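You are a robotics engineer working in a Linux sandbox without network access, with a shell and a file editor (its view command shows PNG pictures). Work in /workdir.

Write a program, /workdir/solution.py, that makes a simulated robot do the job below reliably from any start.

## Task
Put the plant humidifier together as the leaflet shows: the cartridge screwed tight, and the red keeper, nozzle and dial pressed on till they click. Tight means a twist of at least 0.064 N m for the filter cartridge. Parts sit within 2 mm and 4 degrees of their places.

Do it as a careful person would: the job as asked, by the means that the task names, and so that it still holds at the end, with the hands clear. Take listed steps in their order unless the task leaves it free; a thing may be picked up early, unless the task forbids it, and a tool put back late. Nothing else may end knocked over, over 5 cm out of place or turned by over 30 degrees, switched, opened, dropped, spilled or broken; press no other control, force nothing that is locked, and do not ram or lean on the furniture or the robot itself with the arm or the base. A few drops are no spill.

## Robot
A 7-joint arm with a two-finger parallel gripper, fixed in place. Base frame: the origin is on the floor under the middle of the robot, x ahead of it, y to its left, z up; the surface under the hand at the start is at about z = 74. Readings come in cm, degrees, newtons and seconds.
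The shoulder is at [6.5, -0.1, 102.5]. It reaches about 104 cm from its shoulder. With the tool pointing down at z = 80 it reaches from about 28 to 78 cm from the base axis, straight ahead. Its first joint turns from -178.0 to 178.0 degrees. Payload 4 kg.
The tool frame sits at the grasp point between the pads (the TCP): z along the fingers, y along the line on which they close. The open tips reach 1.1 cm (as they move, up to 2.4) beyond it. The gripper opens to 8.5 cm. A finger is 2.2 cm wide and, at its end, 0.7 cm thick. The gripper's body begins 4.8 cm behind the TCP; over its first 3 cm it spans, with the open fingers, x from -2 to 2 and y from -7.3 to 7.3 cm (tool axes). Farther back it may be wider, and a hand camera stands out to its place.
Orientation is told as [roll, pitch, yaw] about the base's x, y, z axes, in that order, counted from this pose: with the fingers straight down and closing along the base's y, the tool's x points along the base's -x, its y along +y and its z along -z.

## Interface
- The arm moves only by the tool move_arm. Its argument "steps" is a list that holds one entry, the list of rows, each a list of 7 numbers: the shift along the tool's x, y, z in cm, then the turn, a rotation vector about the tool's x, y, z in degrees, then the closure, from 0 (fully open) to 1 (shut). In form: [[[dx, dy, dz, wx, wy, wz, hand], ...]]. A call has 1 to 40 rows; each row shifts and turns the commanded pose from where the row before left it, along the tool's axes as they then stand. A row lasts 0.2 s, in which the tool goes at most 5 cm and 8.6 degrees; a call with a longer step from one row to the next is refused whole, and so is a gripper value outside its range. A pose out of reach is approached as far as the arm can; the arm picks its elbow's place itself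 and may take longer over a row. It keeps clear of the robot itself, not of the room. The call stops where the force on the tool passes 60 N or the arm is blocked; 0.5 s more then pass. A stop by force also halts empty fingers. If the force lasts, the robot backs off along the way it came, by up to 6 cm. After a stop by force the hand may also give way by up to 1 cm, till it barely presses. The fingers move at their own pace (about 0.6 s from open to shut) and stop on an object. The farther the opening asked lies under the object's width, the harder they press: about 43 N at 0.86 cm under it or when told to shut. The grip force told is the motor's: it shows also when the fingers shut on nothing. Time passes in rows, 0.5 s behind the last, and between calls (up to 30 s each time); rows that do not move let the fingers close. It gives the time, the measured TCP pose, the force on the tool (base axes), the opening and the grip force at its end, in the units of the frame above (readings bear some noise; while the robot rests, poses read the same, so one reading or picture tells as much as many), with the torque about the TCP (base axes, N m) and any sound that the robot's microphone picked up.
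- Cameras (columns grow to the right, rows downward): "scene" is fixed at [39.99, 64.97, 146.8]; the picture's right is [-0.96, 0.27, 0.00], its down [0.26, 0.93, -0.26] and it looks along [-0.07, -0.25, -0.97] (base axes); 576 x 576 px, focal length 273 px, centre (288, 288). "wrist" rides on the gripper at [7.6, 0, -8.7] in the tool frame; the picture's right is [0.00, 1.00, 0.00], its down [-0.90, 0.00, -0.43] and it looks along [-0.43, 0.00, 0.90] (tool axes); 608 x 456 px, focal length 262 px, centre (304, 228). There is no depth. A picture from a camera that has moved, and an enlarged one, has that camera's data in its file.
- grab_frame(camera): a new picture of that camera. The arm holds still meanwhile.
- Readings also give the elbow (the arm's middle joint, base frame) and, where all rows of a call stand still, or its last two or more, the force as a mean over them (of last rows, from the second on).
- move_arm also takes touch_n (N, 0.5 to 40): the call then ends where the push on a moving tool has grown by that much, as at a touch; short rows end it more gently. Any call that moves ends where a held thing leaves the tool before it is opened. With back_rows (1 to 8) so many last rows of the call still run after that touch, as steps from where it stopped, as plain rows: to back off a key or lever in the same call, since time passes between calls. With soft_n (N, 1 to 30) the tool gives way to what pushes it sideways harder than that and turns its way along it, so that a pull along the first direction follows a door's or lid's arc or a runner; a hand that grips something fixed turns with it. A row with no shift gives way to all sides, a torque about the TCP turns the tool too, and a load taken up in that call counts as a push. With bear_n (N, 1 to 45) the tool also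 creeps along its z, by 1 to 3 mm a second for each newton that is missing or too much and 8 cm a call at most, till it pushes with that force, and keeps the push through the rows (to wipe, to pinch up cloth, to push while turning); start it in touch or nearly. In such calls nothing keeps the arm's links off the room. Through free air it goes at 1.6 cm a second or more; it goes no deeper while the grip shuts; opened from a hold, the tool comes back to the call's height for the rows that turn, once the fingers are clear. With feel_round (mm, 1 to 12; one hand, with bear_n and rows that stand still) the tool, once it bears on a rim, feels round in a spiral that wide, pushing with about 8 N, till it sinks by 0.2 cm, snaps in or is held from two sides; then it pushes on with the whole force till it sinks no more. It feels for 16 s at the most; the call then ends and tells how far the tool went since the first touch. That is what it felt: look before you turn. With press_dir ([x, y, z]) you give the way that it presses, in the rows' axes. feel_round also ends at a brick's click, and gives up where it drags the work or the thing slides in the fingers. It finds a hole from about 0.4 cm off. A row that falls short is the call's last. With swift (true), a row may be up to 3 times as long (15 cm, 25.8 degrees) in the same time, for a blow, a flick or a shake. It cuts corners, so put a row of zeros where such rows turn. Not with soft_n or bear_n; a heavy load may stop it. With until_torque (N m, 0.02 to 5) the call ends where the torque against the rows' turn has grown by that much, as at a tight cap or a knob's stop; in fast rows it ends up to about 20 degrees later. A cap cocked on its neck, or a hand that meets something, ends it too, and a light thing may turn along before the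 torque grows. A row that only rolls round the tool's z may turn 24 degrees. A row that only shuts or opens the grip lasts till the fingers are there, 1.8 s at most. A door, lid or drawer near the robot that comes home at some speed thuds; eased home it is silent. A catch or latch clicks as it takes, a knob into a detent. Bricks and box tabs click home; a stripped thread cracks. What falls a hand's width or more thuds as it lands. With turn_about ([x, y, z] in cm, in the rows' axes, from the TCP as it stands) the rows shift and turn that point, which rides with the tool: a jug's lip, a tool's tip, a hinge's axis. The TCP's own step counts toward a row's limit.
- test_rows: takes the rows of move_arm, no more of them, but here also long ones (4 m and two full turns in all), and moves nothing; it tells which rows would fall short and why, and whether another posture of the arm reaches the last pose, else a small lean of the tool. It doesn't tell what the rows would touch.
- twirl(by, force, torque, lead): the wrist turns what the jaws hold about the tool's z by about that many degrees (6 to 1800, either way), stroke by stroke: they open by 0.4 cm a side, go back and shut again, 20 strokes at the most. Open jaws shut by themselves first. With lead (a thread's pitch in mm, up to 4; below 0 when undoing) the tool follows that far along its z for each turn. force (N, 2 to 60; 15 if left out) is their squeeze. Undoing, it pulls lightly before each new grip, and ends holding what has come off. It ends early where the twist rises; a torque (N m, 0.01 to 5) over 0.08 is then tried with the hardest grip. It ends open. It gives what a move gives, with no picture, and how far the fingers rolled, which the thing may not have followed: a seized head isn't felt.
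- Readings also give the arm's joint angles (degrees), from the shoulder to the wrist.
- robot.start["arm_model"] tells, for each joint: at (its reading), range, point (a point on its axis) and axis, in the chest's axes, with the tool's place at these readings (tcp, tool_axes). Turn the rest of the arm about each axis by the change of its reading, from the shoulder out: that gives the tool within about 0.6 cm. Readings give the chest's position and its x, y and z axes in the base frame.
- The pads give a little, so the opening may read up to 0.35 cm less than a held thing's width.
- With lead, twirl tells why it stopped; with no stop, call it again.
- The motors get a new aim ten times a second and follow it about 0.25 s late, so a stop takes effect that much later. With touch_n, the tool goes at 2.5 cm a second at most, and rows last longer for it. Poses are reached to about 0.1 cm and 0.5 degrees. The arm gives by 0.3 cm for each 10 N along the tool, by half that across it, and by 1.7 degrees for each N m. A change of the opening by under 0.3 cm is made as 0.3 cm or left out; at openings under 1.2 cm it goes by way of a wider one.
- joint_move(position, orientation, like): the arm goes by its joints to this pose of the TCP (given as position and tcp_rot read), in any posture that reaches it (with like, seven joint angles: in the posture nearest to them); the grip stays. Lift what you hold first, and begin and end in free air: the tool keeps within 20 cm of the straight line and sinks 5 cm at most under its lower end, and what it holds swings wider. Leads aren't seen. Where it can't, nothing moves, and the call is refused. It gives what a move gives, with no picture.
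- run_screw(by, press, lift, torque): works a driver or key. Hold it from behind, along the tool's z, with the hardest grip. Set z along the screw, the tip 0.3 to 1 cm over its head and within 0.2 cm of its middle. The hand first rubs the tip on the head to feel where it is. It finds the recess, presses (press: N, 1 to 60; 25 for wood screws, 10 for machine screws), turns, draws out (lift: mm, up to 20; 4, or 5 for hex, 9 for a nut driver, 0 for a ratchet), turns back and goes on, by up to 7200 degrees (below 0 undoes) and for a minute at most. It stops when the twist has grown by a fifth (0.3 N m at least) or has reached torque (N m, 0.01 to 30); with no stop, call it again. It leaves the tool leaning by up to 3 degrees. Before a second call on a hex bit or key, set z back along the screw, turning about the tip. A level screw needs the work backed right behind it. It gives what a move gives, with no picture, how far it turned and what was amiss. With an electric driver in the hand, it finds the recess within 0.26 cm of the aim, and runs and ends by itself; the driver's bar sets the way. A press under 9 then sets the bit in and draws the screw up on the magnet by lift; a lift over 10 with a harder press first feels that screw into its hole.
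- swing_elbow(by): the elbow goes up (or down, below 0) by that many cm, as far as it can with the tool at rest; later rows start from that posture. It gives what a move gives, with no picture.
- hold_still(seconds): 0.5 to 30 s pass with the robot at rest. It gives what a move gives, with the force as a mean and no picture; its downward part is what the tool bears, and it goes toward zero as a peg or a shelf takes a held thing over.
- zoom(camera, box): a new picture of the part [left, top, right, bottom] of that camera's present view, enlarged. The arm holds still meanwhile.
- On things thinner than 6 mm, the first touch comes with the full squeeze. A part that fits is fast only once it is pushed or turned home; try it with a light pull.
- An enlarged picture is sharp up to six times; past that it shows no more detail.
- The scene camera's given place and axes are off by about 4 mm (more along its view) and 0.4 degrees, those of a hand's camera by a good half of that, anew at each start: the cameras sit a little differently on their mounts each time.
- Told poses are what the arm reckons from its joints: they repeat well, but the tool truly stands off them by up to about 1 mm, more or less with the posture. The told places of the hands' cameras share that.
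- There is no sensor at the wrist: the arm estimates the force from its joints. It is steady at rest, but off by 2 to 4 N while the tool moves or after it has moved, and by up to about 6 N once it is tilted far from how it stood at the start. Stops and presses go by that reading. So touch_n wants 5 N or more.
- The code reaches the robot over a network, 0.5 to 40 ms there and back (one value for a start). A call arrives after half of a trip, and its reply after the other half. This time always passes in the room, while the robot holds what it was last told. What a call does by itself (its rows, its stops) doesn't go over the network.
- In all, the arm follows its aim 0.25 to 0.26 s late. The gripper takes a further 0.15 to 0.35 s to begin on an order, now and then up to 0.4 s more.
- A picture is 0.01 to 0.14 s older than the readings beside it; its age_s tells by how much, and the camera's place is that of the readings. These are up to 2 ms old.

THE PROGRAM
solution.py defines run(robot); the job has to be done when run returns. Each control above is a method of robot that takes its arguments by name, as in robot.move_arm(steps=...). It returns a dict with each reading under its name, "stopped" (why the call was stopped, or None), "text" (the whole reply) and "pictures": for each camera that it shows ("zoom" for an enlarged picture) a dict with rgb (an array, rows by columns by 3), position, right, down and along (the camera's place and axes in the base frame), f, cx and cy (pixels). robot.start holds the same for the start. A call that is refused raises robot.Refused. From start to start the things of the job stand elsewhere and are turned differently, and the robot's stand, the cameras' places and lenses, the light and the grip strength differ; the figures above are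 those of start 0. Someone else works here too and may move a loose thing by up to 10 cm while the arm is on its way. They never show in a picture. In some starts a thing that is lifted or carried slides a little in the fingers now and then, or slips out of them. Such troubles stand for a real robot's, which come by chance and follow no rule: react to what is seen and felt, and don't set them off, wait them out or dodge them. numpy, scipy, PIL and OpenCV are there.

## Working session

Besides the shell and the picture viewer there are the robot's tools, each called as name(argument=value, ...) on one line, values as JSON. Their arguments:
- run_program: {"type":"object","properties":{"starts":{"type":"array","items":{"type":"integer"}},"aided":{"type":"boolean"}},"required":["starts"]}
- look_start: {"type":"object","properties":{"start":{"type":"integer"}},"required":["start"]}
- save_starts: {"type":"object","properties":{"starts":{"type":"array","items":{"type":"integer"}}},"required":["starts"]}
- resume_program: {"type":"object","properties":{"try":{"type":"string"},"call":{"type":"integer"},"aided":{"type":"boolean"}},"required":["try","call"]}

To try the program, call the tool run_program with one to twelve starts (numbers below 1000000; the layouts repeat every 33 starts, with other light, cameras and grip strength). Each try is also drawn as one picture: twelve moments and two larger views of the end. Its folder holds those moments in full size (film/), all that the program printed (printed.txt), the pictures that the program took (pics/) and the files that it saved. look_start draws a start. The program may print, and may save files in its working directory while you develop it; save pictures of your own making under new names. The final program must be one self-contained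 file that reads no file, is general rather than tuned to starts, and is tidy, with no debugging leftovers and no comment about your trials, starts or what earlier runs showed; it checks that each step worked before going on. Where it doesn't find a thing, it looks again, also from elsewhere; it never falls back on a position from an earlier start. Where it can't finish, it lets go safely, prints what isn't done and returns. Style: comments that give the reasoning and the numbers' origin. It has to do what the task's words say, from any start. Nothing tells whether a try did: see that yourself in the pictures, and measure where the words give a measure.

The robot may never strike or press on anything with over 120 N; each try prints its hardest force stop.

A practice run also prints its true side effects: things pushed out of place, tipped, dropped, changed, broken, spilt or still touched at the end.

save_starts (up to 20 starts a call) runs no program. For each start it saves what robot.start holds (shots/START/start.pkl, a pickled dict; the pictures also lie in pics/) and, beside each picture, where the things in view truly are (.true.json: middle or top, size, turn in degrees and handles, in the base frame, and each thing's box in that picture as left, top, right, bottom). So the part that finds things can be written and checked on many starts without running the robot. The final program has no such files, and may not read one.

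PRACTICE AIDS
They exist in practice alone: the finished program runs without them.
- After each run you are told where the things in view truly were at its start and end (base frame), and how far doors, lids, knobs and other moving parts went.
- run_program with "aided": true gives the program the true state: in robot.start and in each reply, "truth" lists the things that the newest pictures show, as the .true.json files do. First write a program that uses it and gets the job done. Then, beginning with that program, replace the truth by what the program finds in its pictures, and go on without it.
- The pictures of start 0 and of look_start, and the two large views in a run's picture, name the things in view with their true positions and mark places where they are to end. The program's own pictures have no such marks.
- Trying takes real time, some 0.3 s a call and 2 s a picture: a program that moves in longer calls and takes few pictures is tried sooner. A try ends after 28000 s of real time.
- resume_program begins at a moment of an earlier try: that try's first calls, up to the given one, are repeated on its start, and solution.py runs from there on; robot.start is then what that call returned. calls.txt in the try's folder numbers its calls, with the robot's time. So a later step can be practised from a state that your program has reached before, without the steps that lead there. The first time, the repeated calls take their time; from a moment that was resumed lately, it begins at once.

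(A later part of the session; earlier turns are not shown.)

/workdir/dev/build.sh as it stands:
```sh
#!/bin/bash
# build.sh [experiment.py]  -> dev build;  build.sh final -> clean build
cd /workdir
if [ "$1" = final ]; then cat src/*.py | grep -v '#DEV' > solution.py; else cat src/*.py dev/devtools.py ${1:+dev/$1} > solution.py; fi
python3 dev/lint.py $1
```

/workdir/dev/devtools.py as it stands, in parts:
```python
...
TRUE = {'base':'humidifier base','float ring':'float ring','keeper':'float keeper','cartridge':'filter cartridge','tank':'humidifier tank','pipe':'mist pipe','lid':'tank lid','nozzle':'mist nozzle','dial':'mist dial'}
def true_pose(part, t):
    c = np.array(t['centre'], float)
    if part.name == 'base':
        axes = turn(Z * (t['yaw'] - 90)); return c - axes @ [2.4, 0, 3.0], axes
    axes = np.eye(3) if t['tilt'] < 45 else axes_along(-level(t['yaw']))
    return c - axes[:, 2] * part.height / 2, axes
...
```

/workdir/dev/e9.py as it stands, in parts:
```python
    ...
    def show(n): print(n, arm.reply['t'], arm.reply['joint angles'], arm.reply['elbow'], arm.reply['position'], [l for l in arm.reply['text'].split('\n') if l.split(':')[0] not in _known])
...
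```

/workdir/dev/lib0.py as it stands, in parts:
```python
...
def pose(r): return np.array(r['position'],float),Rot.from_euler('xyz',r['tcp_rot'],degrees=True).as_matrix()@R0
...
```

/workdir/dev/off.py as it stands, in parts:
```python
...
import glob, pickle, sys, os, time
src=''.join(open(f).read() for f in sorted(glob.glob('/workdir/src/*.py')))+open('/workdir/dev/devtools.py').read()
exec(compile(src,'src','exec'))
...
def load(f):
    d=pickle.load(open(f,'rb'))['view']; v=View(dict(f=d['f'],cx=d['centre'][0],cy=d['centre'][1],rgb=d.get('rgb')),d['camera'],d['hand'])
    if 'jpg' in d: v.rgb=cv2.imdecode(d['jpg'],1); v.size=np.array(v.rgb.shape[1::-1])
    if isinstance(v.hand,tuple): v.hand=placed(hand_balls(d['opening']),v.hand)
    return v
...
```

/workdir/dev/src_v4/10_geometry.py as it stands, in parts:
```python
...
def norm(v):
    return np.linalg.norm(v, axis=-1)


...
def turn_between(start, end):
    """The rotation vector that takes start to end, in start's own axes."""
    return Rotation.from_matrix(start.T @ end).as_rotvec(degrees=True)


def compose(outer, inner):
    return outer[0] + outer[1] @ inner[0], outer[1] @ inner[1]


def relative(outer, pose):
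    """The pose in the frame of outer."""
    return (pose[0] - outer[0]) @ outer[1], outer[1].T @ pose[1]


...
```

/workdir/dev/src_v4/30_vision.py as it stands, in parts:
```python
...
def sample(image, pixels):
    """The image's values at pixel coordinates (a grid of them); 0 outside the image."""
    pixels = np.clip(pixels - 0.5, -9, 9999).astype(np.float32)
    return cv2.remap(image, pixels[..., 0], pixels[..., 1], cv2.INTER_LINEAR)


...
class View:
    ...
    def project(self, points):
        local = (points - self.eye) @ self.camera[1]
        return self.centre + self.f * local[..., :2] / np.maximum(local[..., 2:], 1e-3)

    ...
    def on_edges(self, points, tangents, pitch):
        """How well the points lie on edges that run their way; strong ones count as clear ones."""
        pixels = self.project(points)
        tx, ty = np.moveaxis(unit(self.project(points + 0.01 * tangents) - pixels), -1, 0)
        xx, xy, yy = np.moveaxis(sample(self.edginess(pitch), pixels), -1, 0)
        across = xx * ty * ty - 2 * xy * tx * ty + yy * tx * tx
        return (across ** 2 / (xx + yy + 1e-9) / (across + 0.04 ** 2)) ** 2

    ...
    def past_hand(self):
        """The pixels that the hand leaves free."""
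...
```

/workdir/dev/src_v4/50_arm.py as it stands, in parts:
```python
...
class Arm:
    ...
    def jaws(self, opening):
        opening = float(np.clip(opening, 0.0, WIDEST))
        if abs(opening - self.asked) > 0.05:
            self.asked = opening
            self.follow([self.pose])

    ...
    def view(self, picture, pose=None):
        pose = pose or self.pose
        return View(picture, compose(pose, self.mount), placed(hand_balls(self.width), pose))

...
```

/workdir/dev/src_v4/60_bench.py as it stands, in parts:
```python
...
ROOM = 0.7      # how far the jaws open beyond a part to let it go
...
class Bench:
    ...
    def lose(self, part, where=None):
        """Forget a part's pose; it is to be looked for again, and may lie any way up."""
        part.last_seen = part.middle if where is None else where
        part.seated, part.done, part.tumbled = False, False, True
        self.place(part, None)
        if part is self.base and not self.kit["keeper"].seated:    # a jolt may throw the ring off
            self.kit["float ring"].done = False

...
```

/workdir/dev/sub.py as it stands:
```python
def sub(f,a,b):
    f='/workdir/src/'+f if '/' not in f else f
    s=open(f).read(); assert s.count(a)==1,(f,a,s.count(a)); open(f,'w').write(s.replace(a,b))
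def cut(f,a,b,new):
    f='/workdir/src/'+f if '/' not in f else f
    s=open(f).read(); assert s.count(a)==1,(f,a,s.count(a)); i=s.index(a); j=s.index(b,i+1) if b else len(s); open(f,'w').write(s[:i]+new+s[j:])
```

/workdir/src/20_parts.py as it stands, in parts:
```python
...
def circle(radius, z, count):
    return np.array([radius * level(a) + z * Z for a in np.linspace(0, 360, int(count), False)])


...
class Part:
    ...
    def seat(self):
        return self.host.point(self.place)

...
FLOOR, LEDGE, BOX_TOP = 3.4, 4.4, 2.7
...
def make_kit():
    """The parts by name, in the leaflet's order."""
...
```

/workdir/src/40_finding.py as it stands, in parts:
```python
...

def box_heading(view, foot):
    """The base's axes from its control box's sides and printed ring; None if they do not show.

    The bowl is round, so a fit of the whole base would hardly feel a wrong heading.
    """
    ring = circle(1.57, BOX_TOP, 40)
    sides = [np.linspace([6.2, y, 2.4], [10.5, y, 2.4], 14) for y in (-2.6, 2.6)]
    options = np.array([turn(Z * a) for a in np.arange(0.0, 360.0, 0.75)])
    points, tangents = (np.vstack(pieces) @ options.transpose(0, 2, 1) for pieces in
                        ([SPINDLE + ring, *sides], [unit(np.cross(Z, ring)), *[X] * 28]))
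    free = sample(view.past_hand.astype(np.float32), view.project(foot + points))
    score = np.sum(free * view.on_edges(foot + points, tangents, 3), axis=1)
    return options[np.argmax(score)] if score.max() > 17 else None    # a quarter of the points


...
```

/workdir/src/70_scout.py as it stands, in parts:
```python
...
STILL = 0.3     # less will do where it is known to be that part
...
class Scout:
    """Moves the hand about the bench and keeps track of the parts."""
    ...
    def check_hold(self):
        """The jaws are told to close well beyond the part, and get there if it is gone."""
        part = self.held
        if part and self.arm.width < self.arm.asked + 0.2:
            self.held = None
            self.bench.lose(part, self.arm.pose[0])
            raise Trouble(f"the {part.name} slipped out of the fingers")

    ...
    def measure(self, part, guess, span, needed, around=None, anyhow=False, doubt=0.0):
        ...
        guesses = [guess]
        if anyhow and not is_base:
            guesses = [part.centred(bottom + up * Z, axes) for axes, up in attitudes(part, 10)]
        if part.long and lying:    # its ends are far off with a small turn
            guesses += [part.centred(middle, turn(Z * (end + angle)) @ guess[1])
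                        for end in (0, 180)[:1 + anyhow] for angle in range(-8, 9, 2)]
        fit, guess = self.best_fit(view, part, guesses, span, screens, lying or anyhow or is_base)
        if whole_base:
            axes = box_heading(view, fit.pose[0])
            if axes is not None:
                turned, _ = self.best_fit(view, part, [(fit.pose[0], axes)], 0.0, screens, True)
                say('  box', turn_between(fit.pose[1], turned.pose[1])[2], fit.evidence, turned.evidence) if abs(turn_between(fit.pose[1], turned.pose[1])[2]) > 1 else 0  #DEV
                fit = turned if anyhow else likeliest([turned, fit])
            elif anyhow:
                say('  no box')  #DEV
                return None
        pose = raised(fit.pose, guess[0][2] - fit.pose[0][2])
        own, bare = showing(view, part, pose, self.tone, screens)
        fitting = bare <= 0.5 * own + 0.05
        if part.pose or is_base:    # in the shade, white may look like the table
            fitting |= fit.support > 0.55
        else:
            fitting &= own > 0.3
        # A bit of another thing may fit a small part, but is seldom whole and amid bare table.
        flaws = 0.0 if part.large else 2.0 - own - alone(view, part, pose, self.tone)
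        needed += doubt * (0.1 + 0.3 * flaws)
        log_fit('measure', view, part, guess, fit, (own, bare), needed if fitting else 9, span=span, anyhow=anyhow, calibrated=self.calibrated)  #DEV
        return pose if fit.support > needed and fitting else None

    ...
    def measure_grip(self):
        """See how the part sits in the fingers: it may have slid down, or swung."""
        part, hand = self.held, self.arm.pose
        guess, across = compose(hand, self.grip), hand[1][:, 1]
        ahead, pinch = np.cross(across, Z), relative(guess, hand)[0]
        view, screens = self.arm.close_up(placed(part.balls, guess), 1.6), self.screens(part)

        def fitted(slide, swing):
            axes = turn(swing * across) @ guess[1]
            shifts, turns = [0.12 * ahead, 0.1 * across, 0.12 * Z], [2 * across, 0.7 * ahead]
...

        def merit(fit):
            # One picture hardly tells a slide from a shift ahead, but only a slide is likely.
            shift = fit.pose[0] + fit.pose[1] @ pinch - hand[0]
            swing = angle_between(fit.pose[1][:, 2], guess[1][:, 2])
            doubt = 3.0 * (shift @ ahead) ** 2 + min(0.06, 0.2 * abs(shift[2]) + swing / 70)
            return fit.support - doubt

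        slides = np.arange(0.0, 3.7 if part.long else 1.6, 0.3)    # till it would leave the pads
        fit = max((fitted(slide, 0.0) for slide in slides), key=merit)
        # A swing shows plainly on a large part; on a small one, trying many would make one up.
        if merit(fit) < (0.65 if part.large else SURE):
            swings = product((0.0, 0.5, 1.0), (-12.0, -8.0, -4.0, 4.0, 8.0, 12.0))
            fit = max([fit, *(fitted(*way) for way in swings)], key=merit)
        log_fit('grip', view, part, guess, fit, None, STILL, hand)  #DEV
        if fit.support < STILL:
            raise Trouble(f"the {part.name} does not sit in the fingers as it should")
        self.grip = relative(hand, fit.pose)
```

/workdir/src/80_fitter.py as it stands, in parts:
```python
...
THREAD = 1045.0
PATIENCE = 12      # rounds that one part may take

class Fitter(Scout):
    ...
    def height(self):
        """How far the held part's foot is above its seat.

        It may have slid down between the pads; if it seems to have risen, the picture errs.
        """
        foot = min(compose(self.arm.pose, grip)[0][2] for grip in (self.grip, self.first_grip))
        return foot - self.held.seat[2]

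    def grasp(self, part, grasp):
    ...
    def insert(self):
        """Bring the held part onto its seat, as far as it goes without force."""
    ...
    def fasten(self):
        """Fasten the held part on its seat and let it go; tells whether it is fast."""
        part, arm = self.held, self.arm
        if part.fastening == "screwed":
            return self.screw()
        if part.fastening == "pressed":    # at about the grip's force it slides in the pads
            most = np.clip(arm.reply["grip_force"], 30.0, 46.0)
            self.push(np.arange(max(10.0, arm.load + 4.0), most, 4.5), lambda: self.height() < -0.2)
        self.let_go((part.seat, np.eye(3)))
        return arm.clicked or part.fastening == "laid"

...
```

```bash
cd /workdir && cat > /tmp/ed3.py <<'EOF'
import sys; sys.path.insert(0,'/workdir/dev')
from sub import sub, cut
F='70_scout.py'
sub(F,'''        fitting = bare <= 0.5 * own + 0.05
        if part.pose or is_base:    # in the shade, white may look like the table
            fitting |= fit.support > 0.55
        else:
            fitting &= own > 0.3
''','''        fitting = own > 0.35 and bare <= 0.5 * own + 0.05
        if part.pose or is_base:    # it may be half hidden; and shaded white looks like the table
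            fitting |= fit.support > 0.55
''')
sub(F,'''        """The jaws are told to close well beyond the part, and get there if it is gone."""
        part = self.held
        if part and self.arm.width < self.arm.asked + 0.2:
            self.held = None
            self.bench.lose(part, self.arm.pose[0])
''','''        """The jaws are told to close 1.0 beyond the part, and go on if it is gone."""
        part, arm = self.held, self.arm
        if part and arm.width < arm.asked + 0.45:
            self.held = None
            self.bench.lose(part, arm.pose[0])
            arm.jaws(arm.asked + 1.0 + ROOM)    # they may have closed on what it was to go on
''')
sub(F,'''        """See how the part sits in the fingers: it may have slid down, or swung."""''','''        """See how the part sits in the fingers: it may have slid, or swung."""''')
sub(F,'''        slides = np.arange(0.0, 3.7 if part.long else 1.6, 0.3)    # till it would leave the pads
''','''        slides = np.arange(-0.9, 3.7 if part.long else 1.6, 0.3)    # till it would leave the pads
''')
sub(F,'''        log_fit('grip', view, part, guess, fit, None, STILL, hand)  #DEV
        if fit.support < STILL:
''','''        log_fit('grip', view, part, guess, fit, None, 0.53 - self.bench.unrest / 3, hand)  #DEV
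        if fit.support < 0.53 - self.bench.unrest / 3:    # a right fit has 0.6 to 0.9
''')
F='80_fitter.py'
sub(F,'''        It may have slid down between the pads; if it seems to have risen, the picture errs.
        """
        foot = min(compose(self.arm.pose, grip)[0][2] for grip in (self.grip, self.first_grip))
        return foot - self.held.seat[2]
''','''        It may have slid between the pads; a rise of under 0.3 is the picture's error.
        """
        now, first = (compose(self.arm.pose, grip)[0][2] for grip in (self.grip, self.first_grip))
        return (first if 0.0 < now - first < 0.3 else now) - self.held.seat[2]
''')
sub(F,'''lambda: self.height() < -0.2)
''','''lambda: self.height() < -0.2)
            self.check_hold()
''')
EOF
python3 /tmp/ed3.py && cat > dev/t_grip3.py <<'EOF'
exec(open('/workdir/dev/off.py').read())
from types import SimpleNamespace as NS
res=[None]
def log_fit(what, view, part, guess, fit, *a, **k): res[0]=fit
kit=make_kit()
for d in sys.argv[1:]:
    for f in sorted(glob.glob(d+'/k*_grip*.pkl')):
        k=pickle.load(open(f,'rb')); p=kit[k['part']]
        if TRUE[p.name] not in k['truth']: continue
        t=k['truth'][TRUE[p.name]]; view=load(f)
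        s=NS(held=p,grip=relative(k['hand'],k['guess']),arm=NS(pose=k['hand'],close_up=lambda *a:view),screens=lambda p:[],bench=NS(unrest=0))
        try: Scout.measure_grip(s)
        except Trouble: pass
        mid=lambda q:q[0]+q[1][:,2]*p.height/2
        tp=mid(true_pose(p,t)); e0=mid(k['pose'])-tp; e1=mid(res[0].pose)-tp
        if norm(e0-e1)>0.12 or norm(e1)>0.35: print(f[5:-4],'old',e0,'%.2f'%k['support'],'new',e1,'%.2f'%res[0].support,flush=True)
EOF
(python3 dev/t_grip3.py runs/037_start11[0-4] runs/035_start10[0-5] runs/033_start1 > /tmp/g1.txt &
python3 dev/t_grip3.py runs/037_start11[5-9] runs/037_start10? runs/035_start2? runs/035_start30 > /tmp/g2.txt; wait); cat /tmp/g1.txt /tmp/g2.txt
```

```text
037_start112/k066_grip_cartridge old [ 0.07 -0.07 -0.07] 0.76 new [ 0.03 -0.04 -0.29] 0.76
037_start113/k139_grip_nozzle old [-0.15 -0.28 -0.51] 0.44 new [0.07 0.02 0.09] 0.82
037_start113/k141_grip_nozzle old [-0.31 -0.5  -0.46] 0.48 new [-0.31 -0.5  -0.46] 0.48
037_start114/k072_grip_cartridge old [ 0.06  0.1  -0.4 ] 0.69 new [ 0.06  0.1  -0.41] 0.68
035_start100/k074_grip_keeper old [-0.11 -0.11 -0.12] 0.68 new [-0.01  0.01  0.14] 0.78
035_start100/k076_grip_keeper old [-0.07 -0.08 -0.07] 0.62 new [ 0.07 -0.    0.2 ] 0.75
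033_start1/k095_grip_keeper old [-0.05 -0.34 -0.09] 0.61 new [-0.06 -0.34 -0.09] 0.60
033_start1/k227_grip_dial old [ 0.11 -0.12 -0.46] 0.61 new [-0.07 -0.09  0.19] 0.76
035_start26/k164_grip_dial old [-0.06 -0.   -0.05] 0.80 new [-0.01 -0.01  0.09] 0.86
```

```bash
cd /workdir && dev/build.sh
```

```text
NO ATTR view __dict__ 2194
```

run_program(starts=[113,120,121,122,123,124,125,126,127,128,129,130], aided=true)

```text
start 113: the program ran to its end; ended at 1034 s after 631 calls; force stops 0; side effects: none; picture: runs/038_start113/film.png
truly, at the start (base frame, cm): humidifier base middle [33.0, 44.6, 77.0], turned -43.0 degrees; float ring middle [51.1, 46.4, 74.7], turned 54.0 degrees; humidifier tank middle [19.6, 54.1, 79.0], turned -83.0 degrees; mist pipe middle [58.9, 41.3, 81.5], turned 164.0 degrees; tank lid middle [47.2, 30.4, 75.4], turned 131.0 degrees; float keeper middle [37.1, 33.8, 74.7], turned -14.0 degrees; filter cartridge middle [25.9, 27.9, 75.3], turned -168.0 degrees; mist nozzle middle [37.8, 22.8, 75.3], turned 23.0 degrees; mist dial middle [48.0, 57.1, 74.9], turned 145.0 degrees
truly, at the end (base frame, cm): humidifier base middle [33.1, 44.8, 77.0], turned -48.0 degrees; humidifier tank middle [35.0, 46.4, 83.4], turned -101.0 degrees; mist pipe middle [34.9, 46.4, 84.9], turned -175.0 degrees; tank lid middle [34.9, 46.4, 89.1], turned 153.0 degrees; mist nozzle middle [34.9, 46.4, 92.8], turned 46.0 degrees; mist dial middle [28.3, 40.5, 77.8], turned 106.0 degrees; heat sink middle [-0.6, 65.5, 75.5], turned 135.0 degrees; thumb knob middle [11.8, 69.5, 75.3], turned 135.0 degrees; heat sink middle [4.9, 71.1, 75.5], turned 135.0 degrees
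At the cartridge: the cartridge slipped out of the fingers.
The humidifier is put together.

start 120: the program ran to its end; ended at 1046 s after 633 calls; force stops 0; side effects: none; picture: runs/038_start120/film.png
truly, at the start (base frame, cm): humidifier base middle [44.8, 51.3, 77.0], turned 150.0 degrees; float ring middle [47.3, 66.9, 74.7], turned 37.0 degrees; humidifier tank middle [29.6, 63.2, 79.0], turned -42.0 degrees; mist pipe middle [66.6, 40.6, 81.5], turned 118.0 degrees; tank lid middle [52.8, 35.2, 75.4], turned -152.0 degrees; float keeper middle [15.4, 62.8, 74.7], turned 143.0 degrees; filter cartridge middle [40.7, 33.0, 75.3], turned 44.0 degrees; mist nozzle middle [45.9, 25.8, 75.3], turned 62.0 degrees; mist dial middle [16.8, 58.5, 74.9], turned -124.0 degrees; heat sink middle [10.0, 69.1, 75.5], turned 135.0 degrees; light module middle [1.7, 68.4, 74.9], turned 135.0 degrees; thumb knob middle [22.4, 73.0, 75.3], turned 135.0 degrees; heat sink middle [15.5, 74.6, 75.5], turned 135.0 degrees
truly, at the end (base frame, cm): humidifier base middle [36.3, 44.5, 77.0], turned -82.0 degrees; humidifier tank middle [38.6, 44.7, 83.4], turned -58.0 degrees; mist pipe middle [38.6, 44.7, 84.9], turned 141.0 degrees; tank lid middle [38.6, 44.7, 89.1], turned -135.0 degrees; mist nozzle middle [38.6, 44.8, 92.8], turned 85.0 degrees; mist dial middle [29.9, 43.6, 77.8], turned -7.0 degrees; heat sink middle [10.0, 69.1, 75.5], turned 135.0 degrees; light module middle [1.7, 68.4, 74.9], turned 135.0 degrees
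The humidifier is put together.

start 121: the program ran to its end; ended at 1000 s after 618 calls; force stops 0; side effects: none; picture: runs/038_start121/film.png
truly, at the start (base frame, cm): humidifier base middle [49.8, 49.2, 77.0], turned -43.0 degrees; float ring middle [34.6, 62.8, 74.7], turned 32.0 degrees; humidifier tank middle [20.8, 55.9, 79.0], turned 49.0 degrees; mist pipe middle [74.2, 38.6, 81.5], turned 101.0 degrees; tank lid middle [59.3, 37.5, 75.4], turned 134.0 degrees; float keeper middle [46.9, 65.6, 74.7], turned -83.0 degrees; filter cartridge middle [28.5, 44.5, 75.3], turned -40.0 degrees; mist nozzle middle [41.8, 26.4, 75.3], turned -95.0 degrees; mist dial middle [49.7, 22.4, 74.9], turned 15.0 degrees; light module middle [5.2, 64.9, 74.9], turned 135.0 degrees; heat sink middle [13.5, 65.5, 75.5], turned 135.0 degrees; heat sink middle [19.0, 71.1, 75.5], turned 135.0 degrees; pot saucer middle [-2.5, 76.7, 75.7], turned -45.0 degrees; thumb knob middle [26.0, 69.5, 75.3], turned 135.0 degrees
truly, at the end (base frame, cm): humidifier base middle [49.9, 49.1, 77.0], turned -44.0 degrees; humidifier tank middle [51.6, 50.9, 83.4], turned 22.0 degrees; tank lid middle [51.6, 50.9, 89.1], turned 147.0 degrees; mist nozzle middle [51.6, 50.8, 92.8], turned 8.0 degrees; mist dial middle [45.5, 44.4, 77.8], turned 170.0 degrees
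The humidifier is put together.

start 122: the program ran to its end; ended at 1042 s after 624 calls; force stops 0; side effects: none; picture: runs/038_start122/film.png
truly, at the start (base frame, cm): humidifier base middle [45.8, 43.2, 77.0], turned -39.0 degrees; float ring middle [28.8, 40.5, 74.7], turned 21.0 degrees; humidifier tank middle [39.4, 61.5, 79.0], turned -133.0 degrees; mist pipe middle [64.6, 37.6, 81.5], turned 134.0 degrees; tank lid middle [53.7, 28.6, 75.4], turned -145.0 degrees; float keeper middle [29.0, 54.4, 74.7], turned 140.0 degrees; filter cartridge middle [32.2, 68.7, 75.3], turned 80.0 degrees; mist nozzle middle [50.9, 15.3, 75.3], turned -112.0 degrees; mist dial middle [67.3, 33.0, 74.9], turned -73.0 degrees; white name label middle [75.0, 14.8, 78.7], turned -45.0 degrees; purple name label middle [79.2, 19.1, 78.7], turned -45.0 degrees; label holder middle [77.1, 17.0, 75.5], turned -45.0 degrees; purple corm cup middle [79.8, 7.2, 77.6], turned -125.0 degrees; white corm cup middle [86.1, 13.6, 77.6], turned 175.0 degrees
truly, at the end (base frame, cm): humidifier base middle [45.8, 43.1, 77.0], turned -42.0 degrees; humidifier tank middle [47.4, 44.9, 83.4], turned -148.0 degrees; mist pipe middle [47.4, 44.9, 84.9], turned 144.0 degrees; tank lid middle [47.4, 44.9, 89.1], turned -130.0 degrees; mist nozzle middle [47.4, 44.9, 92.8], turned -83.0 degrees; mist dial middle [41.5, 38.4, 77.8], turned -10.0 degrees; heat sink middle [13.5, 65.5, 75.5], turned 135.0 degrees; thumb knob middle [26.0, 69.5, 75.3], turned 135.0 degrees
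The humidifier is put together.

start 123: the program ran to its end; ended at 887 s after 544 calls; force stops 0; side effects: none; picture: runs/038_start123/film.png
truly, at the start (base frame, cm): humidifier base middle [36.2, 53.4, 77.0], turned -36.0 degrees; float ring middle [25.2, 57.9, 74.7], turned 154.0 degrees; humidifier tank middle [31.5, 71.9, 79.0], turned 75.0 degrees; mist pipe middle [59.8, 42.2, 81.5], turned 104.0 degrees; tank lid middle [44.5, 27.9, 75.4], turned 78.0 degrees; float keeper middle [30.7, 41.0, 74.7], turned -113.0 degrees; filter cartridge middle [14.3, 65.6, 75.3], turned 48.0 degrees; mist nozzle middle [22.8, 45.0, 75.3], turned 61.0 degrees; mist dial middle [34.1, 33.2, 74.9], turned 66.0 degrees; heat sink middle [2.9, 69.1, 75.5], turned 135.0 degrees; light module middle [-5.4, 68.4, 74.9], turned 135.0 degrees
truly, at the end (base frame, cm): humidifier base middle [36.4, 53.7, 77.0], turned -42.0 degrees; humidifier tank middle [38.1, 55.5, 83.4], turned 66.0 degrees; mist pipe middle [38.0, 55.5, 84.9], turned 118.0 degrees; tank lid middle [38.1, 55.5, 89.1], turned 98.0 degrees; mist nozzle middle [38.0, 55.5, 92.8], turned 50.0 degrees; mist dial middle [32.1, 49.0, 77.8], turned -162.0 degrees; heat sink middle [2.9, 69.1, 75.5], turned 135.0 degrees
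The humidifier is put together.

start 124: the program ran to its end; ended at 969 s after 591 calls; force stops 0; side effects: none; picture: runs/038_start124/film.png
truly, at the start (base frame, cm): humidifier base middle [45.2, 40.7, 77.0], turned -49.0 degrees; float ring middle [31.9, 42.5, 74.7], turned 130.0 degrees; humidifier tank middle [33.9, 54.5, 79.0], turned 56.0 degrees; mist pipe middle [66.5, 34.3, 81.5], turned 139.0 degrees; tank lid middle [56.1, 30.9, 75.4], turned 135.0 degrees; float keeper middle [32.2, 35.9, 74.7], turned -56.0 degrees; filter cartridge middle [21.3, 40.9, 75.3], turned 40.0 degrees; mist nozzle middle [45.9, 26.0, 75.3], turned 31.0 degrees; mist dial middle [49.5, 15.3, 74.9], turned -17.0 degrees; heat sink middle [10.0, 62.0, 75.5], turned 135.0 degrees; light module middle [1.7, 61.4, 74.9], turned 135.0 degrees; thumb knob middle [22.4, 66.0, 75.3], turned 135.0 degrees; heat sink middle [15.5, 67.5, 75.5], turned 135.0 degrees
truly, at the end (base frame, cm): humidifier base middle [45.3, 40.9, 77.0], turned -51.0 degrees; humidifier tank middle [47.3, 42.3, 83.4], turned 39.0 degrees; mist pipe middle [47.2, 42.3, 84.9], turned 154.0 degrees; tank lid middle [47.3, 42.3, 89.1], turned 180.0 degrees; mist nozzle middle [47.3, 42.3, 92.8], turned 43.0 degrees; mist dial middle [40.4, 36.8, 77.8], turned 137.0 degrees; heat sink middle [10.0, 62.0, 75.5], turned 135.0 degrees; thumb knob middle [22.4, 66.0, 75.3], turned 135.0 degrees; heat sink middle [15.5, 67.5, 75.5], turned 135.0 degrees
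The humidifier is put together.

start 125: the program ran to its end; ended at 974 s after 601 calls; force stops 0; side effects: none; picture: runs/038_start125/film.png
truly, at the start (base frame, cm): humidifier base middle [49.2, 44.1, 77.0], turned 143.0 degrees; float ring middle [34.2, 44.1, 74.7], turned -143.0 degrees; humidifier tank middle [36.7, 60.8, 79.0], turned -19.0 degrees; mist pipe middle [67.1, 32.0, 81.5], turned 124.0 degrees; tank lid middle [51.3, 22.8, 75.4], turned -102.0 degrees; float keeper middle [21.9, 53.3, 74.7], turned 143.0 degrees; filter cartridge middle [20.0, 45.4, 75.3], turned -73.0 degrees; mist nozzle middle [24.7, 38.4, 75.3], turned 145.0 degrees; mist dial middle [62.5, 42.7, 74.9], turned -35.0 degrees; heat sink middle [10.0, 62.0, 75.5], turned 135.0 degrees; light module middle [1.7, 61.4, 74.9], turned 135.0 degrees; heat sink middle [15.5, 67.5, 75.5], turned 135.0 degrees; thumb knob middle [22.4, 66.0, 75.3], turned 135.0 degrees; lamp shade middle [20.8, 73.1, 76.2], turned 135.0 degrees; thumb knob middle [27.7, 71.3, 75.3], turned 135.0 degrees
truly, at the end (base frame, cm): humidifier base middle [45.1, 41.1, 77.0], turned -134.0 degrees; humidifier tank middle [46.7, 39.4, 83.4], turned -37.0 degrees; mist pipe middle [46.8, 39.4, 84.9], turned 144.0 degrees; tank lid middle [46.7, 39.4, 89.1], turned -83.0 degrees; mist nozzle middle [46.8, 39.4, 92.8], turned 118.0 degrees; mist dial middle [40.5, 45.6, 77.8], turned -92.0 degrees
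At the float ring: the base slipped out of the fingers.
At the nozzle: the nozzle has been moved.
The humidifier is put together.

start 126: the program ran to its end; ended at 984 s after 575 calls; force stops 0; side effects: none; picture: runs/038_start126/film.png
truly, at the start (base frame, cm): humidifier base middle [51.5, 34.2, 77.0], turned -44.0 degrees; float ring middle [25.6, 44.0, 74.7], turned -24.0 degrees; humidifier tank middle [42.1, 47.0, 79.0], turned 140.0 degrees; mist pipe middle [79.8, 31.7, 81.5], turned 152.0 degrees; tank lid middle [64.5, 27.6, 75.4], turned 142.0 degrees; float keeper middle [54.8, 22.7, 74.7], turned 56.0 degrees; filter cartridge middle [33.3, 36.2, 75.3], turned -169.0 degrees; mist nozzle middle [45.5, 16.7, 75.3], turned 12.0 degrees; mist dial middle [59.6, 46.0, 74.9], turned -55.0 degrees; light module middle [8.8, 54.3, 74.9], turned 135.0 degrees; heat sink middle [17.0, 54.9, 75.5], turned 135.0 degrees; heat sink middle [22.6, 60.5, 75.5], turned 135.0 degrees; pot saucer middle [1.1, 66.1, 75.7], turned -45.0 degrees; thumb knob middle [29.5, 58.9, 75.3], turned 135.0 degrees; lamp shade middle [27.9, 66.0, 76.2], turned 135.0 degrees; lamp base middle [9.5, 74.6, 75.9], turned -45.0 degrees
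truly, at the end (base frame, cm): humidifier base middle [51.5, 34.3, 77.0], turned -48.0 degrees; humidifier tank middle [53.3, 35.9, 83.4], turned 127.0 degrees; mist pipe middle [53.3, 35.9, 84.9], turned 131.0 degrees; tank lid middle [53.3, 35.9, 89.1], turned 170.0 degrees; mist nozzle middle [53.3, 35.9, 92.8], turned 26.0 degrees; mist dial middle [46.8, 30.1, 77.8], turned 76.0 degrees; heat sink middle [17.0, 54.9, 75.5], turned 135.0 degrees; thumb knob middle [29.5, 58.9, 75.3], turned 135.0 degrees; heat sink middle [22.6, 60.5, 75.5], turned 135.0 degrees; light module middle [8.8, 54.3, 74.9], turned 135.0 degrees; thumb knob middle [34.8, 64.2, 75.3], turned 135.0 degrees; lamp shade middle [27.9, 66.0, 76.2], turned 135.0 degrees
At the cartridge: the cartridge has been moved.
The humidifier is put together.

start 127: the program ran to its end; ended at 1538 s after 881 calls; force stops 0; side effects: none; picture: runs/038_start127/film.png
truly, at the start (base frame, cm): humidifier base middle [46.7, 36.1, 77.0], turned 161.0 degrees; float ring middle [53.2, 25.6, 74.7], turned -114.0 degrees; humidifier tank middle [35.5, 47.9, 79.0], turned 134.0 degrees; mist pipe middle [78.6, 43.4, 81.5], turned 159.0 degrees; tank lid middle [65.9, 28.1, 75.4], turned -133.0 degrees; filter cartridge middle [61.7, 48.2, 75.3], turned 126.0 degrees; mist nozzle middle [63.9, 39.9, 75.3], turned -21.0 degrees; mist dial middle [52.2, 15.4, 74.9], turned -54.0 degrees; white name label middle [78.5, 11.3, 78.7], turned -45.0 degrees; purple name label middle [82.7, 15.6, 78.7], turned -45.0 degrees
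truly, at the end (base frame, cm): humidifier base middle [46.7, 36.0, 77.0], turned 152.0 degrees; humidifier tank middle [45.5, 33.8, 83.4], turned 116.0 degrees; mist pipe middle [45.5, 33.8, 84.9], turned 104.0 degrees; tank lid middle [45.5, 33.8, 89.1], turned -119.0 degrees; mist nozzle middle [45.5, 33.8, 92.8], turned -16.0 degrees; mist dial middle [49.7, 41.6, 77.8], turned 57.0 degrees; heat sink middle [17.0, 62.1, 75.5], turned 136.0 degrees; light module middle [8.8, 61.4, 74.9], turned 135.0 degrees; heat sink middle [22.6, 67.5, 75.5], turned 135.0 degrees; thumb knob middle [29.5, 66.0, 75.3], turned 135.0 degrees
At the dial: the dial has been moved.
At the dial: the base is no longer where it was.
At the dial: the dial slipped out of the fingers.
At the dial: the dial slipped out of the fingers.
At the dial: the dial slipped out of the fingers.
The humidifier is put together.

start 128: the program ran to its end; ended at 1021 s after 629 calls; force stops 0; side effects: none; picture: runs/038_start128/film.png
truly, at the start (base frame, cm): humidifier base middle [48.5, 46.4, 77.0], turned -50.0 degrees; float ring middle [38.8, 32.4, 74.7], turned 156.0 degrees; humidifier tank middle [40.6, 61.8, 79.0], turned -29.0 degrees; mist pipe middle [63.8, 42.7, 81.5], turned 147.0 degrees; tank lid middle [60.5, 32.2, 75.4], turned 46.0 degrees; float keeper middle [33.9, 32.9, 74.7], turned -139.0 degrees; filter cartridge middle [30.7, 49.3, 75.3], turned 73.0 degrees; mist nozzle middle [48.1, 23.2, 75.3], turned -61.0 degrees; mist dial middle [36.5, 41.1, 74.9], turned -129.0 degrees; heat sink middle [13.5, 65.5, 75.5], turned 135.0 degrees; light module middle [5.2, 64.9, 74.9], turned 135.0 degrees; heat sink middle [19.0, 71.1, 75.5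], turned 135.0 degrees; thumb knob middle [26.0, 69.5, 75.3], turned 135.0 degrees; lamp shade middle [24.3, 76.7, 76.2], turned 135.0 degrees; thumb knob middle [31.3, 74.8, 75.3], turned 135.0 degrees
truly, at the end (base frame, cm): humidifier base middle [48.5, 46.4, 77.0], turned -51.0 degrees; humidifier tank middle [50.3, 47.9, 83.4], turned -43.0 degrees; mist pipe middle [50.4, 47.9, 84.9], turned 150.0 degrees; tank lid middle [50.3, 47.9, 89.1], turned 60.0 degrees; mist nozzle middle [50.4, 47.9, 92.8], turned -43.0 degrees; mist dial middle [43.6, 42.3, 77.8], turned -118.0 degrees; heat sink middle [13.5, 65.5, 75.5], turned 135.0 degrees; thumb knob middle [26.0, 69.5, 75.3], turned 135.0 degrees
At the float ring: the float ring slipped out of the fingers.
At the cartridge: the cartridge slipped out of the fingers.
The humidifier is put together.

start 129: the program ran to its end; ended at 859 s after 539 calls; force stops 0; side effects: none; picture: runs/038_start129/film.png
truly, at the start (base frame, cm): humidifier base middle [37.4, 47.8, 77.0], turned -52.0 degrees; float ring middle [22.3, 55.9, 74.7], turned 1.0 degrees; humidifier tank middle [30.7, 67.5, 79.0], turned 177.0 degrees; mist pipe middle [55.8, 47.3, 81.5], turned 153.0 degrees; tank lid middle [51.6, 35.4, 75.4], turned 140.0 degrees; float keeper middle [23.5, 48.1, 74.7], turned 118.0 degrees; filter cartridge middle [16.7, 60.7, 75.3], turned 169.0 degrees; mist nozzle middle [41.8, 27.6, 75.3], turned -104.0 degrees; mist dial middle [46.1, 60.9, 74.9], turned 33.0 degrees
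truly, at the end (base frame, cm): humidifier base middle [37.5, 48.0, 77.0], turned -59.0 degrees; humidifier tank middle [39.5, 49.3, 83.4], turned 163.0 degrees; mist pipe middle [39.5, 49.2, 84.9], turned 162.0 degrees; tank lid middle [39.5, 49.3, 89.1], turned 158.0 degrees; mist nozzle middle [39.5, 49.2, 92.8], turned -88.0 degrees; mist dial middle [31.9, 44.8, 77.8], turned -70.0 degrees; heat sink middle [2.9, 69.1, 75.5], turned 135.0 degrees
The humidifier is put together.

start 130: the program ran to its end; ended at 1006 s after 610 calls; force stops 0; side effects: none; picture: runs/038_start130/film.png
truly, at the start (base frame, cm): humidifier base middle [54.4, 37.8, 77.0], turned 114.0 degrees; float ring middle [52.4, 8.5, 74.7], turned 67.0 degrees; humidifier tank middle [43.2, 56.2, 79.0], turned 111.0 degrees; mist pipe middle [72.4, 35.4, 81.5], turned 107.0 degrees; tank lid middle [61.8, 20.2, 75.4], turned -157.0 degrees; filter cartridge middle [22.2, 44.0, 75.3], turned 139.0 degrees; mist nozzle middle [42.4, 28.1, 75.3], turned -1.0 degrees; mist dial middle [32.1, 36.4, 74.9], turned 40.0 degrees; heat sink middle [17.0, 54.9, 75.5], turned 135.0 degrees; light module middle [8.8, 54.3, 74.9], turned 135.0 degrees; heat sink middle [22.6, 60.5, 75.5], turned 135.0 degrees; thumb knob middle [29.5, 58.9, 75.3], turned 135.0 degrees; lamp shade middle [27.9, 66.0, 76.2], turned 135.0 degrees; thumb knob middle [34.8, 64.2, 75.3], turned 135.0 degrees; pot saucer middle [1.1, 66.1, 75.7], turned -45.0 degrees; lamp shade middle [33.2, 71.4, 76.2], turned 135.0 degrees
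truly, at the end (base frame, cm): humidifier base middle [49.4, 36.6, 77.0], turned -98.0 degrees; humidifier tank middle [51.8, 36.2, 83.4], turned 95.0 degrees; mist pipe middle [51.8, 36.2, 84.9], turned 118.0 degrees; tank lid middle [51.8, 36.2, 89.1], turned -138.0 degrees; mist nozzle middle [51.8, 36.2, 92.8], turned 47.0 degrees; mist dial middle [43.1, 37.5, 77.8], turned 120.0 degrees; heat sink middle [17.0, 54.9, 75.5], turned 135.0 degrees; thumb knob middle [29.5, 58.9, 75.3], turned 135.0 degrees; heat sink middle [22.6, 60.5, 75.5], turned 135.0 degrees; light module middle [8.8, 54.3, 74.9], turned 135.0 degrees; thumb knob middle [34.8, 64.2, 75.3], turned 135.0 degrees; lamp shade middle [27.9, 66.0, 76.2], turned 135.0 degrees
At the float ring: the float ring slipped out of the fingers.
The humidifier is put together.
```

```bash
cd /workdir; awk '/DONE nozzle/{f=1} f' runs/038_start127/log.txt | grep -v "station\|across" | cut -c1-170 | head -120
```

```text
 531 DONE nozzle 893.60
 532   measure #140 nozzle sup 0.71 fill 0.99/0.00 moved [-0.09 -0.14  0.  ] turn 0.0 ERR [-0.05 -0.05  0.05] ang 0 tilt 0
 536   measure #142 base sup 0.88 fill 0.33/0.11 moved [ 0.21 -0.02  0.  ] turn 0.3 ERR [ 0.18 -0.17  0.  ] ang 1 tilt 0
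 537   measure #143 dial sup 0.88 fill 0.99/0.00 moved [0.12 0.05 0.  ] turn 0.0 ERR [ 0.05 -0.11  0.  ] ang 0 tilt 0
 537 move dial 0.50 tilt -15.00 None
 545   TRUTH moved mist dial [52.2, 15.4, 74.9] [58.9, 17.6, 74.9] last seen at call 542
 545   glance dial
 546   measure #146 dial sup 0.11 fill 0.00/1.00 moved [-0.58 -0.62  0.  ] turn 0.0 ERR [-7.23 -2.93  0.  ] ang 0 tilt 0 REJECT
 546 TROUBLE the dial has been moved 
 550   box 10.28 241.34 243.86
 550   measure #148 base sup 0.84 fill 0.21/0.00 moved [-0.14  0.16  0.  ] turn 11.0 ERR [ 0.04 -0.01  0.  ] ang 12 tilt 0
 551   measure #149 dial sup 0.83 fill 1.00/0.00 moved [-0.01  0.06  0.  ] turn 0.0 ERR [ 0.09 -0.01  0.  ] ang 0 tilt 0
 557   measure #151 dial sup 0.78 fill 0.99/0.00 moved [-0.03 -0.06  0.  ] turn 0.0 ERR [ 0.05 -0.07  0.  ] ang 0 tilt 0
 557 move dial 0.43 tilt -15.00 None
 561   measure #153 dial sup 0.74 fill 0.96/0.00 moved [-0.1   0.02  0.  ] turn 0.0 ERR [-0.05 -0.05  0.  ] ang 0 tilt 0
 567   took dial 2.56 36.70 miss [-0.01 -0.04 -0.01]
 567   inward 7 6.02 14.14 [-3.   8.2  1.5]
 569   peek 0 0 2
 575   grip #155 dial sup 0.77 fill None moved [-0.02 -0.01  0.05] turn 0.8 ERR [ 0.02 -0.04  0.02] ang 1 tilt 0
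 576   measure #156 base sup 0.38 fill 0.24/0.16 moved [0.02 0.   0.  ] turn 0.2 ERR [ 0.06 -0.    0.  ] ang 12 tilt 0 REJECT
 576 TROUBLE the base is no longer where it was 
 580    < 1000.40 [59.03, 17.6, 81.31] [-0.2, -14.9, -161.9] F [-1.4, 0.5, -1.0] M [0.18, -0.25, -0.26] w 1.56 0.10 ['stopped in row 24: the held thing left the tool; the
 583 TROUBLE the dial slipped out of the fingers 
 587   box 56.43 249.92 284.19
 587   measure #159 base sup 0.94 fill 0.17/0.00 moved [0.18 0.07 0.  ] turn 54.8 ERR [ 0.01 -0.05  0.  ] ang -7 tilt 0
 588   measure #160 dial sup 0.87 fill 0.99/0.00 moved [ 0.05 -0.18  0.  ] turn 0.0 ERR [-0.02 -0.01  0.  ] ang 0 tilt 0
 594   measure #162 dial sup 0.67 fill 0.90/0.00 moved [-0.01  0.11  0.  ] turn 0.0 ERR [-0.04  0.11  0.  ] ang 180 tilt 0
 594 move dial 1.80 tilt -50.00 [32.4  48.82 74.  ]
 600   measure #164 dial sup 0.63 fill 0.99/0.00 moved [ 0.11 -0.23  0.  ] turn 0.0 ERR [ 0.07 -0.12  0.  ] ang 180 tilt 0
 606   took dial 2.60 36.80 miss [0.   0.05 0.11]
 606   inward 12 3.20 14.85 [ 0.  16.5  1.5]
 610    < 1077.30 [34.35, 48.5, 96.7] [0.2, 40.0, -13.4] F [-0.1, 0.6, -1.7] M [0.03, 0.34, -0.41] w 1.56 0.00 ['heard: thud', 'stopped in row 17: the held thing left the
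 613 TROUBLE the dial slipped out of the fingers 
 616   TRUTH moved mist dial [57.8, 14.1, 74.9] [23.1, 62.9, 74.9] last seen at call 600
 617   box 8.27 246.63 331.36
 617   measure #166 base sup 0.88 fill 0.25/0.10 moved [0.04 0.02 0.  ] turn 7.3 ERR [ 0.05 -0.03  0.  ] ang 0 tilt 0
 618   measure #167 dial sup 0.77 fill 0.96/0.00 moved [-0.23  0.08  0.  ] turn 0.0 ERR [-0.04  0.13  0.  ] ang 90 tilt 180
 621   glance base
 622   measure #169 base sup 0.75 fill 0.19/0.37 moved [-0.   -0.08  0.  ] turn 0.2 ERR [ 0.05 -0.11  0.  ] ang 0 tilt 0
 625   measure #170 dial sup 0.77 fill 0.87/0.00 moved [ 0.18 -0.15  0.  ] turn 0.0 ERR [ 0.14 -0.03  0.  ] ang 90 tilt 180
 625 move dial 2.32 tilt -50.00 [32.47 55.51 74.  ]
 633   measure #172 dial sup 0.64 fill 1.00/0.00 moved [-0.24  0.11  0.  ] turn 0.0 ERR [-0.1   0.08  0.  ] ang 90 tilt 180
 639   took dial 2.60 36.50 miss [-0.04 -0.01 -0.07]
 639   inward 1 16.97 16.97 [0.  0.  1.5]
 648   grip #173 dial sup 0.85 fill None moved [-0.03  0.02  0.09] turn 1.1 ERR [ 0.04  0.02 -0.04] ang 90 tilt 90
 652   set down dial [ 0.07 -0.03  0.1 ] drop 0.12 load 0.00
 660   measure #175 base sup 0.88 fill 0.24/0.27 moved [-0.03 -0.02  0.  ] turn -0.7 ERR [ 0.02 -0.14  0.  ] ang -0 tilt 0
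 661   measure #176 dial sup 0.54 fill 1.00/0.00 moved [-0.1  -0.06  0.  ] turn 0.6 ERR [-0.04 -0.04  0.  ] ang 93 tilt 85
 661 move dial 1.40 tilt 60.00 [32.47 48.78 74.  ]
 672   measure #179 dial sup 0.63 fill 0.97/0.00 moved [-0.02  0.04  0.  ] turn 0.4 ERR [-0.06 -0.    0.  ] ang 92 tilt 85
 680   took dial 2.60 33.10 miss [-0.01 -0.03 -0.06]
 680   inward 1 19.09 19.09 [0.  0.  1.5]
 687   grip #180 dial sup 0.74 fill None moved [ 0.01 -0.01 -0.02] turn 1.3 ERR [-0.04 -0.06 -0.02] ang 1 tilt 5
 691   set down dial [-0.01  0.05  0.08] drop 0.00 load 0.80
 699   measure #182 base sup 0.86 fill 0.21/0.27 moved [0.04 0.03 0.  ] turn 0.0 ERR [ 0.06 -0.11  0.  ] ang -0 tilt 0
 700   measure #183 dial sup 0.89 fill 1.00/0.00 moved [0.02 0.   0.  ] turn 0.0 ERR [-0.01 -0.02  0.  ] ang 0 tilt 0
 700 move dial 0.73 tilt -15.00 None
 711   measure #186 dial sup 0.77 fill 0.99/0.00 moved [-0.01 -0.03  0.  ] turn 0.0 ERR [-0.02 -0.05  0.  ] ang 0 tilt 0
 717   took dial 2.60 41.60 miss [ 0.02  0.02 -0.02]
 717   inward 1 14.14 14.14 [0.  0.  1.5]
 719   peek 0 0 2
 720    < 1275.90 [32.4, 48.95, 83.62] [0.0, -14.8, -73.5] F [-2.8, -0.4, -1.3] M [-0.01, -0.35, -0.25] w 1.44 0.00 ['stopped in row 6: the held thing left the tool; the 
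 723 TROUBLE the dial slipped out of the fingers 
 729   straightened [65.5, -4.5, -0.7, 123.2, -1.2, 31.3, 1.7]
 730   TRUTH moved mist dial [32.5, 48.8, 74.9] [35.1, 47.4, 74.9] last seen at call 711
 731   measure #188 base sup 0.87 fill 0.22/0.27 moved [-0.04  0.02  0.  ] turn 0.0 ERR [ 0.02 -0.09  0.  ] ang -0 tilt 0
 732   measure #189 dial sup 0.87 fill 1.00/0.00 moved [0.13 0.17 0.  ] turn 0.0 ERR [ 0.05 -0.03  0.  ] ang 90 tilt 180
 738   measure #191 dial sup 0.65 fill 0.96/0.00 moved [ 0.09 -0.01  0.  ] turn 0.0 ERR [ 0.13 -0.05  0.  ] ang 90 tilt 180
 738 move dial 2.22 tilt 50.00 [23.48 49.5  74.  ]
 745   glance base
 746   measure #193 base sup 0.79 fill 0.16/0.39 moved [0.   0.04 0.  ] turn -0.8 ERR [ 0.03 -0.05  0.  ] ang -1 tilt 0
 747   measure #194 dial sup 0.84 fill 1.00/0.00 moved [-0.12  0.03  0.  ] turn 0.0 ERR [ 0.01 -0.02  0.  ] ang 90 tilt 180
 753   took dial 2.53 40.60 miss [-0.01 -0.01 -0.09]
 753   inward 1 14.85 14.85 [0.  0.  1.5]
 760   grip #195 dial sup 0.83 fill None moved [ 0.1  -0.04  0.03] turn 0.3 ERR [ 0.02 -0.02  0.11] ang 90 tilt 90
 764   set down dial [-0.01  0.01  0.01] drop 0.05 load 0.70
 775   measure #197 dial sup 0.64 fill 1.00/0.00 moved [ 0.04 -0.04  0.  ] turn 1.5 ERR [ 0.02 -0.04  0.  ] ang 76 tilt 85
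 779   measure #199 base sup 0.81 fill 0.19/0.28 moved [ 0.05 -0.07  0.  ] turn 0.3 ERR [ 0.07 -0.13  0.  ] ang -1 tilt 0
 779 move dial 1.52 tilt 55.00 [27.97 46.03 74.  ]
 790   measure #202 dial sup 0.61 fill 0.90/0.00 moved [0.06 0.01 0.  ] turn 1.2 ERR [ 0.08 -0.03  0.  ] ang 77 tilt 85
 796   took dial 2.60 36.00 miss [-0.06 -0.03  0.05]
 796   inward 6 7.43 14.14 [6.35 2.8  1.5 ]
 803   grip #203 dial sup 0.72 fill None moved [-0.   -0.01 -0.01] turn 1.0 ERR [ 0.02 -0.07 -0.04] ang 1 tilt 5
 807   set down dial [ 0.04 -0.05  0.06] drop 0.13 load -0.10
 815   measure #205 base sup 0.87 fill 0.17/0.29 moved [-0.02  0.08  0.  ] turn 0.5 ERR [ 0.05 -0.04  0.  ] ang -0 tilt 0
 816   measure #206 dial sup 0.90 fill 0.96/0.00 moved [-0.05 -0.08  0.  ] turn 0.0 ERR [0.02 0.05 0.  ] ang 0 tilt 0
 816 move dial 0.69 tilt -15.00 None
 825   measure #209 dial sup 0.73 fill 0.94/0.00 moved [ 0.05 -0.08  0.  ] turn 0.0 ERR [ 0.07 -0.03  0.  ] ang 0 tilt 0
 831   took dial 2.56 34.30 miss [-0.04 -0.01 -0.01]
 831   inward 5 8.85 14.50 [5.2 3.  1.5]
 833   peek 0 0 2
 836   grip #210 dial sup 0.77 fill None moved [-0.01 -0.01  0.05] turn 0.8 ERR [ 0.02 -0.11 -0.01] ang 1 tilt 0
 837   measure #211 base sup 0.77 fill 0.09/0.00 moved [-0.04 -0.19  0.  ] turn 0.8 ERR [ 0.01 -0.24  0.  ] ang 0 tilt 0
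 842   grip #212 dial sup 0.80 fill None moved [0.   0.02 0.02] turn 0.2 ERR [ 0.01 -0.03  0.03] ang 0 tilt 1
 854   above [0.06 0.01 0.43]
 856   down [0.07 0.03 0.83] [-0.5  0.   0.1] True
 858   press 10.00 5.97 0.16 [2.7 1.1 1.2] False
 860   press 10.00 5.90 0.09 [0.8 0.6 8.2] False
 861    < 1510.10 [49.58, 41.76, 79.81] [0.4, -13.8, -91.4] F [-2.1, 1.4, 13.1] M [0.01, -0.45, -0.15] w 2.56 34.20 ['heard: snap']
 862   press 14.50 5.81 -0.01 [ 0.5  0.9 13.3] True
 868 DONE dial 1519.40
 869   measure #213 dial sup 0.78 fill 0.95/0.00 moved [0.12 0.05 0.  ] turn 0.0 ERR [ 0.02 -0.01 -0.05] ang 0 tilt 0
 876   box -1.12 258.78 257.47
 876   measure #216 base sup 0.81 fill 0.24/0.22 moved [ 0.29 -0.06  0.  ] turn -0.6 ERR [ 0.2 -0.3  0. ] ang -0 tilt 0
 877   measure #217 lid sup 0.89 fill 0.84/0.00 moved [-0.27  0.13  0.  ] turn 0.0 ERR [ 0.01 -0.09  0.  ] ang 0 tilt 0
 878   measure #218 nozzle sup 0.78 fill 0.82/0.00 moved [-0.23  0.19  0.  ] turn 0.0 ERR [ 0.05 -0.03  0.05] ang 0 tilt 0
 879   measure #219 dial sup 0.85 fill 0.94/0.00 moved [-0.22  0.16  0.  ] turn 0.0 ERR [ 0.05 -0.01 -0.05] ang 0 tilt 0
 882 END t 1538.00 cpu 132
```

```bash
cd /workdir && cat > /tmp/ed4.py <<'EOF'
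import sys; sys.path.insert(0,'/workdir/dev')
from sub import sub, cut
F='40_finding.py'
sub(F,'''def box_heading(view, foot):
    """The base's axes from its control box's sides and printed ring; None if they do not show.

    The bowl is round, so a fit of the whole base would hardly feel a wrong heading.
    """
''','''def box_heading(view, foot, height):
    """The base's axes from its control box's sides and printed ring; None if they do not show.

    The bowl is round, so a fit of the whole base would hardly feel a wrong heading. It hides
    what is behind it, with its tank if that is on, up to the given height.
    """
    free, bowl = view.past_hand.astype(np.float32), [circle(5.8, z, 24) for z in (BOX_TOP, height)]
    cv2.fillConvexPoly(free, cv2.convexHull(view.project(foot + np.vstack(bowl)).astype(int)), 0)
''')
sub(F,'''    free = sample(view.past_hand.astype(np.float32), view.project(foot + points))
    score = np.sum(free * view.on_edges(foot + points, tangents, 3), axis=1)
''','''    seen = sample(free, view.project(foot + points))
    score = np.sum(seen * view.on_edges(foot + points, tangents, 3), axis=1)
''')
sub('70_scout.py','''            axes = box_heading(view, fit.pose[0])
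''','''            tank = self.kit["tank"]
            axes = box_heading(view, fit.pose[0], LEDGE + (tank.height if tank.seated else 0.9))
''')
sub('80_fitter.py','PATIENCE = 12      # rounds that one part may take','PATIENCE = 18      # rounds that one part may take; a fall may cost four')
EOF
python3 /tmp/ed4.py && cat > dev/t_box2.py <<'EOF'
exec(open('/workdir/dev/off.py').read())
kit=make_kit(); p=kit['base']; out=[]
for d in sys.argv[1:]:
    for f in sorted(glob.glob(d+'/k*_measure_base.pkl')):
        k=pickle.load(open(f,'rb'))
        if 'humidifier base' not in k['truth'] or k['span']==0.6: continue
        tp=true_pose(p,k['truth']['humidifier base']); view=load(f)
        tk=k['truth'].get('humidifier tank'); on=bool(tk and tk['centre'][2]>82)
        e=[]
        for h in (2.71, 14.4 if on else 5.3):
            a=box_heading(view,k['pose'][0],h); e.append(np.nan if a is None else turn_between(tp[1],a)[2])
        out.append((on,*e))
        if abs(e[0])>3 or abs(e[1])>3: print(f[5:-17],on,np.array(e))
o=np.array(out,float)
for on in (0,1):
    s=o[o[:,0]==on]; print(on,len(s),'none',np.isnan(s[:,1:]).sum(0),'bad',(np.abs(s[:,1:])>3).sum(0))
EOF
python3 dev/t_box2.py runs/038_start* runs/037_start*
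```

```text
038_start127/k122 True [-54.5   1. ]
038_start127/k159 True [-7.25   nan]
0 179 none [0 0] bad [0 0]
1 148 none [0 2] bad [2 0]
```

```bash
cd /workdir && cat > /tmp/ed5.py <<'EOF'
import sys; sys.path.insert(0,'/workdir/dev')
from sub import sub, cut
F='40_finding.py'
sub(F,'''    free, bowl = view.past_hand.astype(np.float32), [circle(5.8, z, 24) for z in (BOX_TOP, height)]
    cv2.fillConvexPoly(free, cv2.convexHull(view.project(foot + np.vstack(bowl)).astype(int)), 0)
''','''    bowl = view.project(foot + np.vstack([circle(5.8, z, 24) for z in (BOX_TOP, height)]))
    free = view.past_hand.astype(np.float32)
    cv2.fillConvexPoly(free, cv2.convexHull(bowl.astype(np.int32)), 0)
''')
EOF
python3 /tmp/ed5.py && dev/build.sh
```

```text
NO ATTR view __dict__ 2199
```

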